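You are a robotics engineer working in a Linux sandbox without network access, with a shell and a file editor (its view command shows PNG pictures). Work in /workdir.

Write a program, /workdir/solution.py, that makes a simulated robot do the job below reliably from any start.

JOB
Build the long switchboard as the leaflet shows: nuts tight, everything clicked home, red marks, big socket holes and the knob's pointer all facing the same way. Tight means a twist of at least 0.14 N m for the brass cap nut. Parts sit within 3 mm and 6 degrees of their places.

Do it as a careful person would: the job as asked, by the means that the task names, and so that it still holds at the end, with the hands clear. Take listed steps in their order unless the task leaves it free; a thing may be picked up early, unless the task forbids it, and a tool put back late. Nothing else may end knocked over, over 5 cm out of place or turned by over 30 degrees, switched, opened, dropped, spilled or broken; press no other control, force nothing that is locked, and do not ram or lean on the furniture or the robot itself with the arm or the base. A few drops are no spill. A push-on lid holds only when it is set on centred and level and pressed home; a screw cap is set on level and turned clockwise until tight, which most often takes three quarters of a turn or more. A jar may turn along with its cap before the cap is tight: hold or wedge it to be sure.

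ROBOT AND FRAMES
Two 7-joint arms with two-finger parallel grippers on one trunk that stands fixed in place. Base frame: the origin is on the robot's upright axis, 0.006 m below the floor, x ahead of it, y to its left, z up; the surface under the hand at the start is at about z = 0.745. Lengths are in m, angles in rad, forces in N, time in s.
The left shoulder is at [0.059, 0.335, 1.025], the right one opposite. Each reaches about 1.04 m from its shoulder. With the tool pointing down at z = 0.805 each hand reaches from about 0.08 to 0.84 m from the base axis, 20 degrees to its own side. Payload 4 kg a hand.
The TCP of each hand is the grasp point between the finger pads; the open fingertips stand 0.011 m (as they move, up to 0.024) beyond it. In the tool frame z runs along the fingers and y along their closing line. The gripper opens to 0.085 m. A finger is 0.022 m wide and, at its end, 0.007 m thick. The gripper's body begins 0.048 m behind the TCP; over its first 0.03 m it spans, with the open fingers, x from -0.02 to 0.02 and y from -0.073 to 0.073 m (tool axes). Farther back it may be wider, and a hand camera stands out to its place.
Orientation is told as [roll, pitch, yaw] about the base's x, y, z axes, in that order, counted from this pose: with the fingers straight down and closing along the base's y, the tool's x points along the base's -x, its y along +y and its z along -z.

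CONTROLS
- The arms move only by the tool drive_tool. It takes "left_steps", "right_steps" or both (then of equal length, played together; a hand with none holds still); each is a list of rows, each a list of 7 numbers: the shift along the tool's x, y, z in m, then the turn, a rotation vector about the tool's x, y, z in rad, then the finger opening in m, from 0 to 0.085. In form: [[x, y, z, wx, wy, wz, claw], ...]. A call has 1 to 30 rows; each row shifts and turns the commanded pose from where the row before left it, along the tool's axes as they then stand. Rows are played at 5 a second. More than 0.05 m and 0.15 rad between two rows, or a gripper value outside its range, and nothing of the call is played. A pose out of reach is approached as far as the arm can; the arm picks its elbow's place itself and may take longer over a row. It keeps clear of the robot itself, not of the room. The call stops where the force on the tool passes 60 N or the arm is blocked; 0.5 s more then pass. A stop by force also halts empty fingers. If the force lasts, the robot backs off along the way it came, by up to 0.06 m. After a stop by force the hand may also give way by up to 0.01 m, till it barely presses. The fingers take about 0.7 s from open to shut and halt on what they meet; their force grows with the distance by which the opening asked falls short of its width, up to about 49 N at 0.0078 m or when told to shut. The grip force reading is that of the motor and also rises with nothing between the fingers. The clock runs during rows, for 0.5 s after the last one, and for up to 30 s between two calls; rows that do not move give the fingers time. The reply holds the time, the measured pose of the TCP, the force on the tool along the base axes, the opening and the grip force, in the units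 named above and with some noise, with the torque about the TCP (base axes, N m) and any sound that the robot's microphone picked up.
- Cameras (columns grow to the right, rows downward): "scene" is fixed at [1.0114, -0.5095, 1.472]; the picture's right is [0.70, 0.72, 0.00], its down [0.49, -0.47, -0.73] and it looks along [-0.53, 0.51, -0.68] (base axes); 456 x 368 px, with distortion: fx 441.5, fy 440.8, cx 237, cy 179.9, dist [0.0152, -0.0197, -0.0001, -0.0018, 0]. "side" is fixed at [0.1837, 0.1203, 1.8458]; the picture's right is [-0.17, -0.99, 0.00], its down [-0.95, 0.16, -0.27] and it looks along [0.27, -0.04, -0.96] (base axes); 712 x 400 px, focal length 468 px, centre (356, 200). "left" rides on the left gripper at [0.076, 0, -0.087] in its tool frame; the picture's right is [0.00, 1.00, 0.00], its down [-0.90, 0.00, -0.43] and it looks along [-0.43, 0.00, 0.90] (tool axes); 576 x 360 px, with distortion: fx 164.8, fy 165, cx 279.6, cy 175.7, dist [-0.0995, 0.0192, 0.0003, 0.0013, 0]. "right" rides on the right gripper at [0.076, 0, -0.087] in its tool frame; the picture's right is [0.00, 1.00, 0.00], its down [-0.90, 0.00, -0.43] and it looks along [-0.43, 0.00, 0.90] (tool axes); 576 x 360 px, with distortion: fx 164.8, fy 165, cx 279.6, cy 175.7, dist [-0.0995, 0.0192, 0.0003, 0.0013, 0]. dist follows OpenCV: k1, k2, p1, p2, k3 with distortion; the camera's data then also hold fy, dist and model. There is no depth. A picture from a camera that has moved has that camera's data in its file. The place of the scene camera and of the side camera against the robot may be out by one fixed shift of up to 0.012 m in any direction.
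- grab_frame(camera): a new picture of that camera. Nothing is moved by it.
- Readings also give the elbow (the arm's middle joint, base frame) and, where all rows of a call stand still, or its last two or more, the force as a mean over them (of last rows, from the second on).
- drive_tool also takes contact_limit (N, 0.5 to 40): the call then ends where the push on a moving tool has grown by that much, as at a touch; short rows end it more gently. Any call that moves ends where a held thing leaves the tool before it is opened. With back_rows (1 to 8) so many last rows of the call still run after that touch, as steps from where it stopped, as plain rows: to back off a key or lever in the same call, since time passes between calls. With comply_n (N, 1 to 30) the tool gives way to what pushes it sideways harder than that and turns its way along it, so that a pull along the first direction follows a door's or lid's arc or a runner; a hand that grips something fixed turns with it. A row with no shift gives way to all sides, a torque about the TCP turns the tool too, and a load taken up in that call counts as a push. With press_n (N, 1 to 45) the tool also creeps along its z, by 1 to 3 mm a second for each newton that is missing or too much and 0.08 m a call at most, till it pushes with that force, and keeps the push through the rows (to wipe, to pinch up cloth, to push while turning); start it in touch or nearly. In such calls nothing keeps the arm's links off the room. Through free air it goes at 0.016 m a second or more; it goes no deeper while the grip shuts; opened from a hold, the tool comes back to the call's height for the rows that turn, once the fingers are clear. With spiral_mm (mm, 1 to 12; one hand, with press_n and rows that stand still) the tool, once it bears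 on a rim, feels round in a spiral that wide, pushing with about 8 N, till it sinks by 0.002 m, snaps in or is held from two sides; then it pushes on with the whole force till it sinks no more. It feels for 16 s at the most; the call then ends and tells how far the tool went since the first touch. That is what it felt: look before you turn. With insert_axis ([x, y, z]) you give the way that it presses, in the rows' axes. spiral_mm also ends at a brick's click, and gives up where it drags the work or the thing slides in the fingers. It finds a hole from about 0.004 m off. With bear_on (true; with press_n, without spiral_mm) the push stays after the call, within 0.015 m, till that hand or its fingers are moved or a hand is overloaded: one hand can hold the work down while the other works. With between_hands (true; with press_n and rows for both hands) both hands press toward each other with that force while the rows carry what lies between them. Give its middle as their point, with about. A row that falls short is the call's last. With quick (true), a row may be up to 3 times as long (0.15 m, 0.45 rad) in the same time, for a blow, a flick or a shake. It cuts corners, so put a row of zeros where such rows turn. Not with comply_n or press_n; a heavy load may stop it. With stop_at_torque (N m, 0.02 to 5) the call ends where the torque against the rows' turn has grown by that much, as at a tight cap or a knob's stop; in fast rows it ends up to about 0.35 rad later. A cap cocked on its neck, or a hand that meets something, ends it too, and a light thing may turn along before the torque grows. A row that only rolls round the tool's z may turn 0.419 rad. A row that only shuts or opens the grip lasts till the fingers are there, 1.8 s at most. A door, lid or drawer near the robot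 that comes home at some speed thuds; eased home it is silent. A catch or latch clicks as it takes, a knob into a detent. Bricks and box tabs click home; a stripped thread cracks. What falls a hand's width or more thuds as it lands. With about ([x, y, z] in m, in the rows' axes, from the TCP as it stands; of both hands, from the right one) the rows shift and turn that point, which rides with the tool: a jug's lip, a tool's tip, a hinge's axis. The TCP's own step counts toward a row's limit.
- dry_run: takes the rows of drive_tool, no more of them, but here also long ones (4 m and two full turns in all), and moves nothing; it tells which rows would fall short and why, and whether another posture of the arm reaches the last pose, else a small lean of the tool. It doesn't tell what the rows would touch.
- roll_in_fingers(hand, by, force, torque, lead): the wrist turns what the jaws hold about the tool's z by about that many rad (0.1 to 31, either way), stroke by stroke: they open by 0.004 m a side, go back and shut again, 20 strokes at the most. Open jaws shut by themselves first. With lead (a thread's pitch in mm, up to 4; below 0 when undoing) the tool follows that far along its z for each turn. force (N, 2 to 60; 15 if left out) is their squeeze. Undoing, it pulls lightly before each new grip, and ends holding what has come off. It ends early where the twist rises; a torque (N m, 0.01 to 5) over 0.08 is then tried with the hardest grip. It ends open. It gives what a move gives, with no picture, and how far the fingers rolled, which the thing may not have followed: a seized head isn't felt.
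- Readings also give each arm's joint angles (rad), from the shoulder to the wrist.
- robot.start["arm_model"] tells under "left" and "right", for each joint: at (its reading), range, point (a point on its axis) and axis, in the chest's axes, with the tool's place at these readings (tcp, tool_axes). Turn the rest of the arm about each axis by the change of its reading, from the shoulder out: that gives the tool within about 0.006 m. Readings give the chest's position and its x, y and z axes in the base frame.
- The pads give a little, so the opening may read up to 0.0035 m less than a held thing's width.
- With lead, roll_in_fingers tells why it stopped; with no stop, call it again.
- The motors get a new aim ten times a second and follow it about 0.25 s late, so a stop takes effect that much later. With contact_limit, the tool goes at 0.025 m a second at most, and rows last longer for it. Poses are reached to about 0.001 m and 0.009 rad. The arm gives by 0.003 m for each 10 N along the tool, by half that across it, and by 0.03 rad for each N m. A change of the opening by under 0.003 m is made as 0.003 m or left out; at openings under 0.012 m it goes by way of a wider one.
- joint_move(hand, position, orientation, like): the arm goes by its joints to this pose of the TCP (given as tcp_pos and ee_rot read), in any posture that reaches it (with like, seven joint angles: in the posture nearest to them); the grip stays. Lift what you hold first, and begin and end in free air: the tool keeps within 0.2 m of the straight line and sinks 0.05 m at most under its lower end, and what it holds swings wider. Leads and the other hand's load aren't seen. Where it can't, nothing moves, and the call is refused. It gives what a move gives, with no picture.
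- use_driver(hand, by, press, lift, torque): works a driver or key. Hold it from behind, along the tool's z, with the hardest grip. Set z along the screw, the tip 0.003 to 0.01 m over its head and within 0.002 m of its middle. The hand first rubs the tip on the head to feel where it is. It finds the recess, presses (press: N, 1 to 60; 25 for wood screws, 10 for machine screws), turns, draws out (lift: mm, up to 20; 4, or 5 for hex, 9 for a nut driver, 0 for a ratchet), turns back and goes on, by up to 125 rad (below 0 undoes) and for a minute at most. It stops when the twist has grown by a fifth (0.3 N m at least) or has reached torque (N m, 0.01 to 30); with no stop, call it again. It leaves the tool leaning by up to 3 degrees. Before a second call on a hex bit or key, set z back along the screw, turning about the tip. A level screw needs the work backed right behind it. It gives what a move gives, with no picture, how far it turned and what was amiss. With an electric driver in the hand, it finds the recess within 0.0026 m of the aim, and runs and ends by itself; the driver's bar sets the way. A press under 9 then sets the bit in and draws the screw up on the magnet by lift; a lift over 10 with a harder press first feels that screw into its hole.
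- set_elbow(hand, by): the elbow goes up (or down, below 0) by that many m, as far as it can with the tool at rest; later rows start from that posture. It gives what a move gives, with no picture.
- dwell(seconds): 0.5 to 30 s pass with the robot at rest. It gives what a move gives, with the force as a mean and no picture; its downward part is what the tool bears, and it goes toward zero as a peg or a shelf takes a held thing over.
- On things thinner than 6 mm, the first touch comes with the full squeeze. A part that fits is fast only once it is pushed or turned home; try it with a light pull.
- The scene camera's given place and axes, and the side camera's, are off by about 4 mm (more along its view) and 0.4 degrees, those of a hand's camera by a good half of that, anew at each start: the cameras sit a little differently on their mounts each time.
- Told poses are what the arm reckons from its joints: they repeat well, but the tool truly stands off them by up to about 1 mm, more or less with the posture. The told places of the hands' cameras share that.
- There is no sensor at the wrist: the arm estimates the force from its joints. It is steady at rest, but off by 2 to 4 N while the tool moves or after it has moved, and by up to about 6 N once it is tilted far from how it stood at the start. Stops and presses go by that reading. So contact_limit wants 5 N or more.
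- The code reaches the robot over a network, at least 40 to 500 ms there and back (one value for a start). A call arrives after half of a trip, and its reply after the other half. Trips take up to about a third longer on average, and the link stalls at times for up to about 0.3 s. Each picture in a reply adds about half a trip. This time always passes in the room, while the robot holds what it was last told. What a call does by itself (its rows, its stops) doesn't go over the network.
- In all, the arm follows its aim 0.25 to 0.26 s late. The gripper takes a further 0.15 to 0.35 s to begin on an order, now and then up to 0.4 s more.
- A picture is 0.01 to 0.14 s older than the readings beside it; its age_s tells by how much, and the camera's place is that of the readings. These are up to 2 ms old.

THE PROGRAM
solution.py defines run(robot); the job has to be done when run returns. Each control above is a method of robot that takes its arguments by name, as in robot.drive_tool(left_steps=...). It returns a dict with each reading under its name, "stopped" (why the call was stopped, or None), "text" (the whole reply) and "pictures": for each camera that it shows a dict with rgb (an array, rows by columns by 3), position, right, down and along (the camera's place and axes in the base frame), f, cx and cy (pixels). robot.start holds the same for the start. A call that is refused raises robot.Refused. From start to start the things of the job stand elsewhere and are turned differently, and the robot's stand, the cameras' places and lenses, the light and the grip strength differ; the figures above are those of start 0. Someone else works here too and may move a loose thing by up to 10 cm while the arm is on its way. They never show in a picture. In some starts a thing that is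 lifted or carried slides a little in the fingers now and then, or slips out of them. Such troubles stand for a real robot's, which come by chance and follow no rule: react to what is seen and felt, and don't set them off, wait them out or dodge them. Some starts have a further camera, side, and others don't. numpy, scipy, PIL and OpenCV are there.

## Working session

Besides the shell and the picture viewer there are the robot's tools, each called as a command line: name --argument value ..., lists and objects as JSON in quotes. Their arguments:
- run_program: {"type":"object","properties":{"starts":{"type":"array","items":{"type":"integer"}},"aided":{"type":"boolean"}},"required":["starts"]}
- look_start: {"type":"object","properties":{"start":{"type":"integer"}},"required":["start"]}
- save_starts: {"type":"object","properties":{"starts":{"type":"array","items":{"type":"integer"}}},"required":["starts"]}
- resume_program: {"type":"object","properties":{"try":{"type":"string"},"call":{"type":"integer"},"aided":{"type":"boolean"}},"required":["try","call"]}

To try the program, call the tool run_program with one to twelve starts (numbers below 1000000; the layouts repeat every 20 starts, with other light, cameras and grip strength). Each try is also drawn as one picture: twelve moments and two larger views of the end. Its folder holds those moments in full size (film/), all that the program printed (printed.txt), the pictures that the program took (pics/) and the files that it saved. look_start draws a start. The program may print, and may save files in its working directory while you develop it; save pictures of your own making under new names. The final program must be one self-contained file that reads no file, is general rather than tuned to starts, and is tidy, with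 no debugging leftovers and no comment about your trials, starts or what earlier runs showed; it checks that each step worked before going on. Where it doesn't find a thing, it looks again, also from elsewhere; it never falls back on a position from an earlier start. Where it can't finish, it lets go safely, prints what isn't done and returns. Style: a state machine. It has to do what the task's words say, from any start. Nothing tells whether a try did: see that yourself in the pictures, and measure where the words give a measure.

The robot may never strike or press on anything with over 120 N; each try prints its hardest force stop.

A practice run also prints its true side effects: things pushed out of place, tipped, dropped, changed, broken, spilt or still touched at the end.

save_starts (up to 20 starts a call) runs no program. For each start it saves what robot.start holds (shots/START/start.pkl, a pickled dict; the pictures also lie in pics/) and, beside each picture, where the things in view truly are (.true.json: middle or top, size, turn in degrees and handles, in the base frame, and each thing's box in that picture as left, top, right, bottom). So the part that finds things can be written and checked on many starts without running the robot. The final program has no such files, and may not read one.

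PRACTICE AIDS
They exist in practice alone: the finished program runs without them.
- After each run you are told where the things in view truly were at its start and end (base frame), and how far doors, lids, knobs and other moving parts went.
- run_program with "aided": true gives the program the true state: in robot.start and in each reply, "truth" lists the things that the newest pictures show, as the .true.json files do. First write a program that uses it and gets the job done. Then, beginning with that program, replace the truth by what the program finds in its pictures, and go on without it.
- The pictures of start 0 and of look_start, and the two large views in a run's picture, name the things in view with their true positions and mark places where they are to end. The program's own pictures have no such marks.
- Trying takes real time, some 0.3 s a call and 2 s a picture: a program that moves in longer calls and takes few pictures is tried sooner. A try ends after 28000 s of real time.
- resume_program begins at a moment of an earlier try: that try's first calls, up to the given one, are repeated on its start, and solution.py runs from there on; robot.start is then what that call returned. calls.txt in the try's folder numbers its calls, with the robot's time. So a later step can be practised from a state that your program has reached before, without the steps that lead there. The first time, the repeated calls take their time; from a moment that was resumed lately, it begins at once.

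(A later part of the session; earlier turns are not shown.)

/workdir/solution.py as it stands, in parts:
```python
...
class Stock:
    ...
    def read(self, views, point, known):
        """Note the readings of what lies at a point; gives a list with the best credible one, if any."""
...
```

View /tmp/a.png

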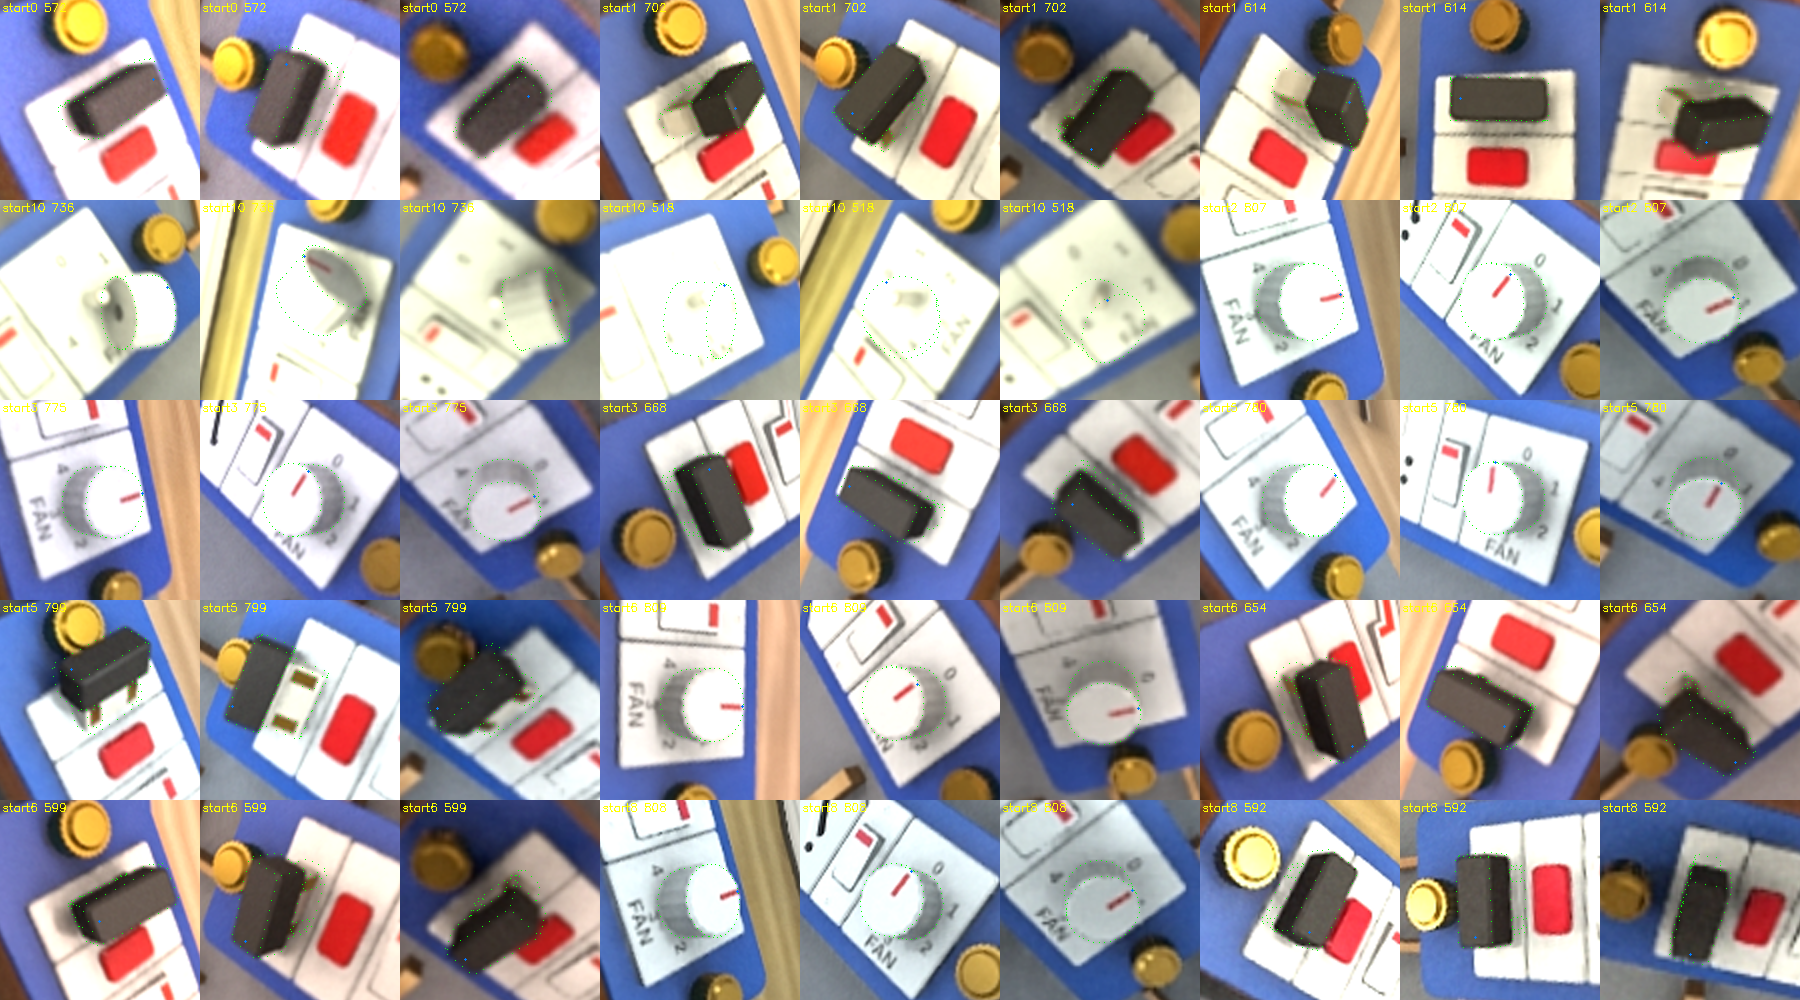

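```bash
cd /workdir && ls src && wc -l src/*.py && cat src/*.py > solution.py && python -c "import ast;ast.parse(open('solution.py').read())" && awk 'length>120' solution.py | wc -l && grep -n "open(\|pickle\|imwrite\|imread" solution.py
```

```text
00_head.py
05_hand_shape.py
10_camera.py
15_edges.py
20_arms.py
30_board.py
35_shapes.py
40_bench.py
45_recognise.py
50_stock.py
55_grasps.py
60_skills.py
70_builder.py
    93 src/00_head.py
    61 src/05_hand_shape.py
   112 src/10_camera.py
   114 src/15_edges.py
   298 src/20_arms.py
   104 src/30_board.py
   184 src/35_shapes.py
   174 src/40_bench.py
   232 src/45_recognise.py
   158 src/50_stock.py
   245 src/55_grasps.py
   191 src/60_skills.py
   502 src/70_builder.py
  2468 total
0
```

```bash
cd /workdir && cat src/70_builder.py
```

```text
# ---------------------------------------------------------------------------
# The state machine
# ---------------------------------------------------------------------------

MOST_SETBACKS, MOST_STOPOVERS, MOST_INSPECTIONS = 8, 10, 4
POINTER_TOLERANCE = 2.5
NEAR_SEAT = 10 * MM

# For the left hand, and mirrored for the right: places to look for the kit from, in the base frame,
# and places of the camera in the plate's frame, each with the hand's turn and roll
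LOOKOUTS = ((0.5, 0.25), (0.4, 0.4), (0.6, 0.2))
CALIBRATION_VIEWS = ((-0.16, 0.06, 0.17, 90, 0), (-0.02, 0.1, 0.17, 90, 0), (-0.1, 0.08, 0.2, 0, -30),
                     (0.13, 0.04, 0.18, -90, 0))


class State(Enum):
    FIND_KIT = auto()
    CALIBRATE = auto()
    SURVEY = auto()
    INSPECT = auto()
    CHOOSE = auto()
    LOCATE = auto()
    PICK = auto()
    SET_DOWN = auto()
    ALIGN = auto()
    INSERT = auto()
    FASTEN = auto()
    POINT = auto()
    TICK_OFF = auto()
    RECOVER = auto()
    REVISIT = auto()
    FINISH = auto()
    DONE = auto()


@dataclass(eq=False)
class Job:
    """A part to fit: its kind, where its top belongs (mm from the middle of the plate's top), and what it goes on.

    Once it was left in its seat, seated counts how many more times it is felt for there before it is sought elsewhere.
    """
    kind: str
    x: float
    z: float
    needs: str = "plate"
    stopovers: int = 0
    setbacks: float = 0
    seated: int = 0
    slipped: bool = False

    def __str__(self):
        return f"{self.kind} at {self.x:+.0f} mm"


def leaflet():
    """The jobs in the leaflet's order."""
    slot = dict(SLOTS)
    return [Job("plate", 0, 0, "box"), Job("nut", STUD_X, 13.7), Job("nut", -STUD_X, 13.7),
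            *(Job(kind, x, FLANGE) for step in ("socket", "switch", "holder", "lamp", "fan")
              for kind, x in SLOTS if kind == step),
            Job("knob", slot["fan"], 22, "fan"), Job("carrier", slot["holder"], 17.3, "holder")]


class Builder:
    """Each state is a method of the same name that returns the next state or raises a Setback."""

    def __init__(self, robot):
        self.rig = Rig(robot)
        self.views = [View(arm.camera, robot.start["pictures"][arm.name], arm.width) for arm in self.rig.arms]
        self.jobs, self.failed = leaflet(), []
        self.plate, self.scale = None, 1.0
        self.bench = self.stock = None
        self.surveys = self.sought_in_vain = 0
        self.plan = self.hold = None

    def run(self):
        state = State.FIND_KIT
        while state is not State.DONE:
            state = self.step(state)

    def step(self, state):
        try:
            return getattr(self, state.name.lower())()
        except (Setback, ValueError) as setback:
            print(f"{self.job}, {state.name}: {setback}")
            self.job.setbacks += 1
            if isinstance(setback, Astray) and self.job.seated:
                self.job.seated -= 1
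            return State.RECOVER if self.job.setbacks < MOST_SETBACKS + 3 else State.FINISH

    # ---- what the states share ----

    @property
    def job(self):
        return self.jobs[0]

    @property
    def arm(self):
        return self.plan.arm

    @property
    def seat(self):
        if self.job.kind == "plate":
            return self.bench.pose(0, 0, PLATE_THICKNESS)
        return self.plate @ Pose(np.array([self.job.x, 0, self.job.z]) * MM * self.scale)

    @property
    def seated_tool(self):
        """Where the tool is when the held part is in its seat, turned the way that was planned."""
        seat = min(equivalent_seats(self.seat, self.job.kind), key=lambda pose: pose.gap(self.plan.goal)[1])
        return seat @ self.hold.inverse

    def terrain(self, without=None):
        return Terrain(self.bench, self.stock.obstacles(without))

    def best_plan(self, parts):
        fee = 10 + 4 * self.job.stopovers
        plans = [Planner(self.rig.arms, self.terrain(part), part, self.seat, fee).best() for part in parts]
        if not any(plans):
            for arm in self.rig.arms:
                arm.shunned.clear()
            for part in parts:
                self.stock.forget(part)
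            raise Setback("there is no way to take it")
        return min(filter(None, plans), key=lambda plan: plan.cost)

    def park(self, arm):
        goal = parking_pose(arm)
        if arm.pose.gap(goal)[0] > 0.02:
            arm.untangle()
            arm.rise_clear()
            arm.opening = WIDE_OPEN
            arm.go(goal, quick=True)

    def make_room_for(self, arm):
        self.park(next(other for other in self.rig.arms if other is not arm))
        arm.untangle()

    def travel(self, arm, goal, opening):
        """Bring an empty hand over everything to a pose, changing its opening on the way."""
        up, *onward = self.terrain().route(arm, goal, np.vstack(hand_clouds(*sorted([arm.opening, opening]))))
        arm.go(up)
        arm.grip(opening)
        arm.go(*onward, quick=True)
        arm.raise_elbow()

    def look_around(self, arm, point, R):
        """Three close views of a point, with the hand turned about like these axes and another way after a setback."""
        views, heading = [], np.degrees(heading_of(R)) + (0, 45, -45)[int(self.job.setbacks) % 3]
        for tool in viewpoints(arm, self.terrain(), point, heading):
            self.travel(arm, tool, WIDE_OPEN)
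            views.append(arm.look())
        return views

    def carry(self, goal):
        cloud = np.vstack([*hand_clouds(*[self.plan.grasp.width] * 2), self.hold(self.plan.part.shape.cloud[::20])])
        self.arm.go(*self.terrain().route(self.arm, goal, cloud))
        self.arm.raise_elbow()
        if not self.arm.holding:
            raise Setback("it slipped out of the fingers")

    def porch(self, tool):
        """From the tool's pose at the seat, the pose in front of the box in which part and seat are both in view."""
        return tool.shifted(self.bench.box.R @ [0, -0.105, 0.04])

    def over_seat(self, opening):
        return fingertips_on(self.seat.p + Z * HOVER, touching_axes(self.arm, self.seat), opening)

    def dropped_in(self, found):
        """Whether a part that slipped is seen upright in its seat, or was right over it and is seen nowhere."""
        home = self.seat(self.plan.part.shape.centre)
        if not found:
            return np.linalg.norm((self.plan.part.centre - home)[:2]) < NEAR_SEAT
        return any(np.linalg.norm(seen.centre - home) < NEAR_SEAT and seen.pose.tilt < 20 for seen in found)

    def free_edges(self):
        """The plate's rim and those of its cut-outs that are still empty."""
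        fitted = self.stock.fitted if self.stock else []
        filled = [self.plate.inverse(part.pose.p)[0] / MM / self.scale for part in fitted]
        free = [cutout for cutout, (_, x) in zip(CUTOUTS, SLOTS) if not np.isclose(x, filled, atol=10).any()]
        return sum(free, PLATE_RIM)

    def plate_in(self, views, guess, spread):
        """The plate's pose near a guess, or None."""
        plate, fit = refit(views, guess, self.scale, [(self.free_edges(), BLUE)], spread)
        return plate if fit.share > FAIR_SHARE else None

    def note_plate(self, plate):
        """Once it is on the box, the plate tells where the whole kit has slid to."""
        self.plate, box = plate, self.bench.box
        if self.job.kind != "plate":
            self.bench.box = Pose([*plate.p[:2], box.p[2]], axes_along(box.R[:, 2], plate.R[:, 1]))
            for part in self.stock.fitted:
                part.pose = self.bench.box @ box.inverse @ part.pose

    def seek_plate(self, arm):
        """Find the plate where it was last seen, on its battens, on the box, or leaning against its front or back."""
        in_front = [self.bench.pose(*PLATE_ON_BATTENS)]
        in_front += [self.bench.pose(0, -38, 2) @ Pose(R=spin(X, tilt)) for tilt in (0, 25, 35, 45, 55, 65)]
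        behind = [self.bench.pose(*spin(X, tilt) @ Y * 38 + [0, 37, TABLE_TOP + 2]) @ Pose(R=spin(X, -tilt))
                  for tilt in (0, 15, 30, 45, 60)]
        finds = {}
        arm.rise_clear()
        for height, (y, planes, rests) in product((0.17, 0.27), ((-0.05, in_front, []), (0.06, behind, behind))):
            views = []
            for x in (-0.14, -0.03):
                arm.go(camera_over(arm, self.bench.box, [x * arm.side, y, height], 180 + 90 * arm.side),
                       quick=True, exact=False)
                views.append(arm.look())
            guesses = [self.plate, *rests] + [spot_plate(view, plane) for view in views for plane in planes]
            plate, fit = likeliest_plate(views, guesses, self.scale, self.free_edges())
            finds[fit.share] = plate
            if fit.share > CLEAR_SHARE:
                break
        if max(finds) <= FAIR_SHARE:
            raise Setback("the plate is not in sight")
        self.note_plate(finds[max(finds)])

    def check_plate(self):
        self.seek_plate(self.arm)
        holes = np.outer([-STUD_X, STUD_X], X) * MM * self.scale
        if np.linalg.norm(self.plate(holes) - self.seat(holes), axis=1).max() > 6 * MM:
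            raise Astray("it does not lie flat on the box")
        self.plate = self.seat
        self.bench.mount_plate()

    def click_home(self):
        """Press until it clicks; a part that clicked on its way in must be felt to lie flush."""
        opening = ON_FLANGE_ENDS if self.job.kind in CUTOUT_SIZE else SHUT
        axes = centring_axes if self.job.kind == "knob" else touching_axes
        if not press_home(self.arm, self.seat, opening, axes, (0.18, 0.28, 0.1)[int(self.job.setbacks) % 3]):
            if not self.rig.clicks or height_over_seat(self.arm, self.seat, self.plate, opening) > 0.7 * MM:
                raise Setback("it did not click home")

    # ---- the states ----

    def find_kit(self):
        """Find the plate in the views at hand, or else from high above, and get its rough pose and size."""
        views, self.views = self.views, []
        if not plate_on_table(views):
            x, y = LOOKOUTS[int(self.job.setbacks) % len(LOOKOUTS)]
            self.rig.go({arm: Pose([x, y * arm.side, TABLE_HEIGHT + 0.3], pointing_down(180)) for arm in self.rig.arms})
            views = [arm.look() for arm in self.rig.arms]
        if not (guess := plate_on_table(views)):
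            raise Setback("the kit is not in sight")
        self.rig.table = guess
        self.rig.go({arm: camera_over(arm, guess, [-0.25 * arm.side, 0.03, 0.28], 180) for arm in self.rig.arms},
                    quick=True, exact=False)
        views += [arm.look() for arm in self.rig.arms]
        self.plate, self.scale, _ = calibrate(views, plate_on_table(views), 1.0, PLATE_RIM, (10, 10, 6, 4, 2))
        return State.CALIBRATE

    def calibrate(self):
        """Find how the cameras sit on the hands by looking at the plate and by touching it; then find the box."""
        views = []
        for arm in self.rig.arms:
            self.make_room_for(arm)
            for x, y, z, turned, roll in CALIBRATION_VIEWS:
                arm.go(camera_over(arm, self.plate, [x * arm.side, y, z], 180 + turned * arm.side, roll * arm.side),
                       quick=True, exact=False)
                views.append(arm.look())
        plate, scale, _ = calibrate(views, self.plate, self.scale, PLATE_RIM, (7, 7, 4, 2))
        self.plate, self.scale, fit = calibrate(views, plate, scale, PLATE_EDGES, (2, 1.5, 1.5))
        if fit.share < 0.5:
            raise Setback("the pictures of it do not agree")
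        self.rig.table = box = self.plate @ Pose(-PLATE_ON_BATTENS * MM * self.scale)
        for arm in reversed(self.rig.arms):
            self.make_room_for(arm)
            batten = Pose(X * -BATTEN_X * arm.side * MM * self.scale)
            arm.go(Pose(self.plate(batten.p) + Z * 0.08, touching_axes(arm, self.plate @ batten)), quick=True)
            self.plate = self.plate_in([arm.look()], self.plate, SLIGHTLY)
            if not self.plate:
                raise Setback("it is not where it was")
            height = touch(arm, self.plate @ batten, BESIDE_CUTOUTS, below=0.007)
            rise(arm, 0.07)
            if abs(height) > 6 * MM:
                raise Setback("touch and sight do not agree")
            arm.camera.mount = arm.camera.mount.shifted(-Z * height)
        box, fit = refit(views, box, self.scale, [(BOX_EDGES, ORANGE)], SLIGHTLY)
        if fit.share < 0.25:
            raise Setback("the box is not in sight")
        self.bench = Bench(box, self.scale)
        self.stock = Stock(self.bench, [job.kind for job in self.jobs[1:]])
        return State.SURVEY

    def survey(self):
        """Sweep both cameras over the bench, along another zigzag each time."""
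        views = []
        for arm in self.rig.arms:
            self.park(arm)
        for step in range(9):
            x, y = step / 16 - 0.25, (-0.13, 0.01)[(step + self.surveys) % 2]
            z = 0.125 if self.job.kind == "plate" else 0.155
            self.rig.go({arm: camera_over(arm, self.bench.box, [x - 0.28 * arm.side, y, z], 180 + 90 * arm.side)
                         for arm in self.rig.arms}, quick=True, exact=False)
            views += [arm.look() for arm in self.rig.arms]
        if not self.surveys:
            self.bench.balance(views)
            self.bench.chart_surroundings(views)
        self.stock.update(views)
        self.surveys, self.sought_in_vain = self.surveys + 1, self.stock.missing
        return State.INSPECT if self.stock.missing else State.CHOOSE

    def inspect(self):
        """While parts are missing, look closely at what the survey saw but did not make out."""
        things = self.stock.unexplained
        for _ in range(MOST_INSPECTIONS):
            if not things or not self.stock.missing:
                break
            spot = things[0].centre
            arm = min(self.rig.arms, key=lambda arm: np.linalg.norm(arm.shoulder - spot))
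            self.make_room_for(arm)
            self.stock.update(self.look_around(arm, spot, pointing_down(180)), spot)
            self.sought_in_vain = self.stock.missing
            things = [thing for thing in things + self.stock.unexplained if np.linalg.norm(thing.centre - spot) > 0.03]
        return State.CHOOSE

    def choose(self):
        while self.jobs and (self.job.setbacks >= MOST_SETBACKS or self.job.stopovers >= MOST_STOPOVERS
                             or self.job.needs in [job.kind for job in self.failed]):
            self.failed.append(self.jobs.pop(0))
        if not self.jobs:
            return State.FINISH
        plate = Part(self.stock.shapes["plate"], self.plate)
        parts = [part for part in [plate, *self.stock.loose] if part.kind == self.job.kind]
        if not parts or self.stock.missing > self.sought_in_vain:
            self.job.setbacks += 2 * (not parts)
            return State.SURVEY
        self.plan = self.best_plan(parts)
        return State.LOCATE

    def locate(self):
        """Look closely at the chosen part and plan anew for how it lies now.

        One that has dropped into its seat may be fast there, and a pull would lift the box: it is fastened as it is.
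        """
        arm, part = self.arm, self.plan.part
        self.make_room_for(arm)
        if part.kind == "plate" or self.job.setbacks >= 1:
            self.seek_plate(arm)
        if part.kind == "plate":
            self.plan = self.best_plan([Part(part.shape, self.plate)])
            return State.PICK
        views = self.look_around(arm, part.centre, self.plan.pick.R)
        self.stock.forget(part)
        others = self.stock.loose
        self.stock.update(views, part.centre)
        if part.kind in LEAST_SCORE_ON_MODULES and np.linalg.norm(part.centre - self.seat.p) < 0.03:
            self.stock.read_on_modules(views, part.centre, part.kind)
        found = [seen for seen in self.stock.loose if seen not in others and seen.kind == self.job.kind
                 and np.linalg.norm(seen.centre - part.centre) < 0.03]
        if self.job.slipped and self.dropped_in(found):
            for seen in found:
                self.stock.forget(seen)
            self.leave_at(self.seat)
            self.job.slipped, self.job.seated = False, 1
            return State.REVISIT
        if not found:
            self.job.setbacks += 1
            return State.CHOOSE
        self.plan = self.best_plan(found)
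        if np.linalg.norm(self.plan.part.centre - part.centre) > 12 * MM and self.job.setbacks < MOST_SETBACKS:
            self.job.setbacks += 0.3
            return State.LOCATE
        return State.PICK

    def pick(self):
        arm, plan = self.arm, self.plan
        self.make_room_for(arm)
        onward = [self.porch(plan.place)] * plan.fits + [plan.place.shifted(Z * 0.04), plan.place]
        beyond_reach = arm.first_out_of_reach([backed_off(plan.pick), plan.pick, plan.pick.shifted(Z * 0.05), *onward])
        if beyond_reach:
            arm.shunned.append(min(plan.pick, plan.place, key=beyond_reach.gap))
            self.job.setbacks += 0.2
            self.plan = self.best_plan([plan.part])
            return State.PICK if self.job.setbacks < MOST_SETBACKS else State.CHOOSE
        self.travel(arm, backed_off(plan.pick), plan.grasp.opening)
        self.hold = take(arm, plan)
        self.stock.forget(plan.part)
        return State.ALIGN if plan.fits else State.SET_DOWN

    def set_down(self):
        tool = self.plan.goal @ self.hold.inverse
        self.carry(tool.shifted(Z * (0.03 if self.job.setbacks >= 1 else 0.012)))
        put_down(self.arm, tool, self.plan.grasp.opening)
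        self.leave_at(self.plan.goal)
        self.job.stopovers += 1
        return State.CHOOSE

    def leave_at(self, pose):
        """Note that the part is out of the hand and about where it must be."""
        self.plan, self.hold = replace(self.plan, part=replace(self.plan.part, pose=pose)), None
        if self.job.kind == "plate":
            self.plate = pose
        else:
            self.stock.expect(self.plan.part)

    def align(self):
        """From in front of the box, see where the seat is now."""
        self.carry(self.porch(self.seated_tool))
        view = self.arm.look()
        if self.job.kind == "plate":
            held, _ = refit([view], view.tool @ self.hold, self.scale, [(PLATE_EDGES, BLUE)], SLIGHTLY)
            self.hold = view.tool.inverse @ held
            self.bench.box, _ = refit([view], self.bench.box, self.scale, [(BOX_EDGES, ORANGE)], SIDEWAYS)
            return State.INSERT
        plate = self.plate_in([view], self.plate, SIDEWAYS)
        if plate and plate.gap(self.plate)[0] < 3.5 * MM:
            self.note_plate(self.plate.toward(plate, 0.6))
        else:
            self.seek_plate(self.arm)
        return State.INSERT

    def insert(self):
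        tool, self.rig.clicks = self.seated_tool, 0
        self.carry(tool.shifted(Z * 0.022))
        slide_in(self.arm, tool, ON_THE_RIM[self.job.kind] * MM)
        self.leave_at(tool @ self.hold)
        self.job.seated = 2
        let_go(self.arm, tool, self.plan.grasp.opening)
        return State.FASTEN

    def fasten(self):
        if self.job.kind == "plate":
            self.check_plate()
        elif self.job.kind == "nut":
            screw_tight(self.arm, self.seat, self.plate, self.plan.grasp.width)
        else:
            self.click_home()
        return State.POINT if self.job.kind == "knob" else State.TICK_OFF

    def point(self):
        """Look where the knob points, and turn it until it faces the way of the red marks."""
        arm, seat, width = self.arm, self.seat, self.plan.grasp.width
        above = self.over_seat(width)
        for _ in range(5):
            degrees = pointer_turn(self.look_around(arm, seat.p, above.R), replace(self.plan.part, pose=seat))
            if degrees is None:
                raise Astray("its pointer is not in sight")
            if abs(degrees) < POINTER_TOLERANCE:
                return State.TICK_OFF
            self.travel(arm, above, width + FINGER_ROOM)
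            twist(arm, seat, width, -np.clip(degrees, -60, 60))
        raise Setback("it does not turn with the fingers")

    def tick_off(self):
        if self.jobs.pop(0).kind != "plate":
            self.stock.note_fitted(self.plan.part)
        for arm in self.rig.arms:
            arm.shunned.clear()
        return State.CHOOSE

    def recover(self):
        """Put back what is held, get the hand clear, and look where the part has got to."""
        if not self.stock:
            for arm in self.rig.arms:
                self.park(arm)
                arm.camera.mount = arm.camera.told_mount
            return State.FIND_KIT
        if not self.plan:
            return State.CHOOSE
        arm = self.arm
        arm.drive(arm.rest(4))
        if self.hold and arm.holding:
            self.plan = replace(self.plan, goal=self.plan.part.pose)
            return State.SET_DOWN
        if self.hold:
            fallen = arm.pose @ self.hold
            spot = self.bench.local(fallen(self.plan.part.shape.centre))
            self.leave_at(fallen.shifted(Z * (self.bench.height[cells_under(spot)] + 10 - spot[2]) * MM))
            self.job.slipped = True
        arm.grip(max(arm.opening, self.plan.grasp.opening))
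        arm.go(backed_off(arm.pose), exact=False)
        if self.job.setbacks >= MOST_SETBACKS:
            if self.job.seated and self.job.kind != "plate":
                self.stock.note_fitted(self.plan.part)
            return State.CHOOSE
        if self.job.seated:
            return State.REVISIT
        return State.LOCATE if self.job.kind == "plate" or self.plan.part in self.stock.loose else State.CHOOSE

    def revisit(self):
        """See whether the plate has shifted, and come back over the part that was left in its seat."""
        self.seek_plate(self.arm)
        self.travel(self.arm, self.over_seat(self.plan.grasp.opening), self.plan.grasp.opening)
        return State.FASTEN

    def finish(self):
        for arm in self.rig.arms:
            try:
                if arm.holding:
                    put_down(arm, arm.aim.shifted(-Z * 0.085), self.plan.grasp.opening)
                self.park(arm)
            except Setback as setback:
                print(f"The {arm.name} hand is not parked: {setback}")
        undone = self.failed + self.jobs
        print(f"Not done: {', '.join(map(str, undone))}." if undone else "The switchboard is built.")
        return State.DONE


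def run(robot):
    Builder(robot).run()
```

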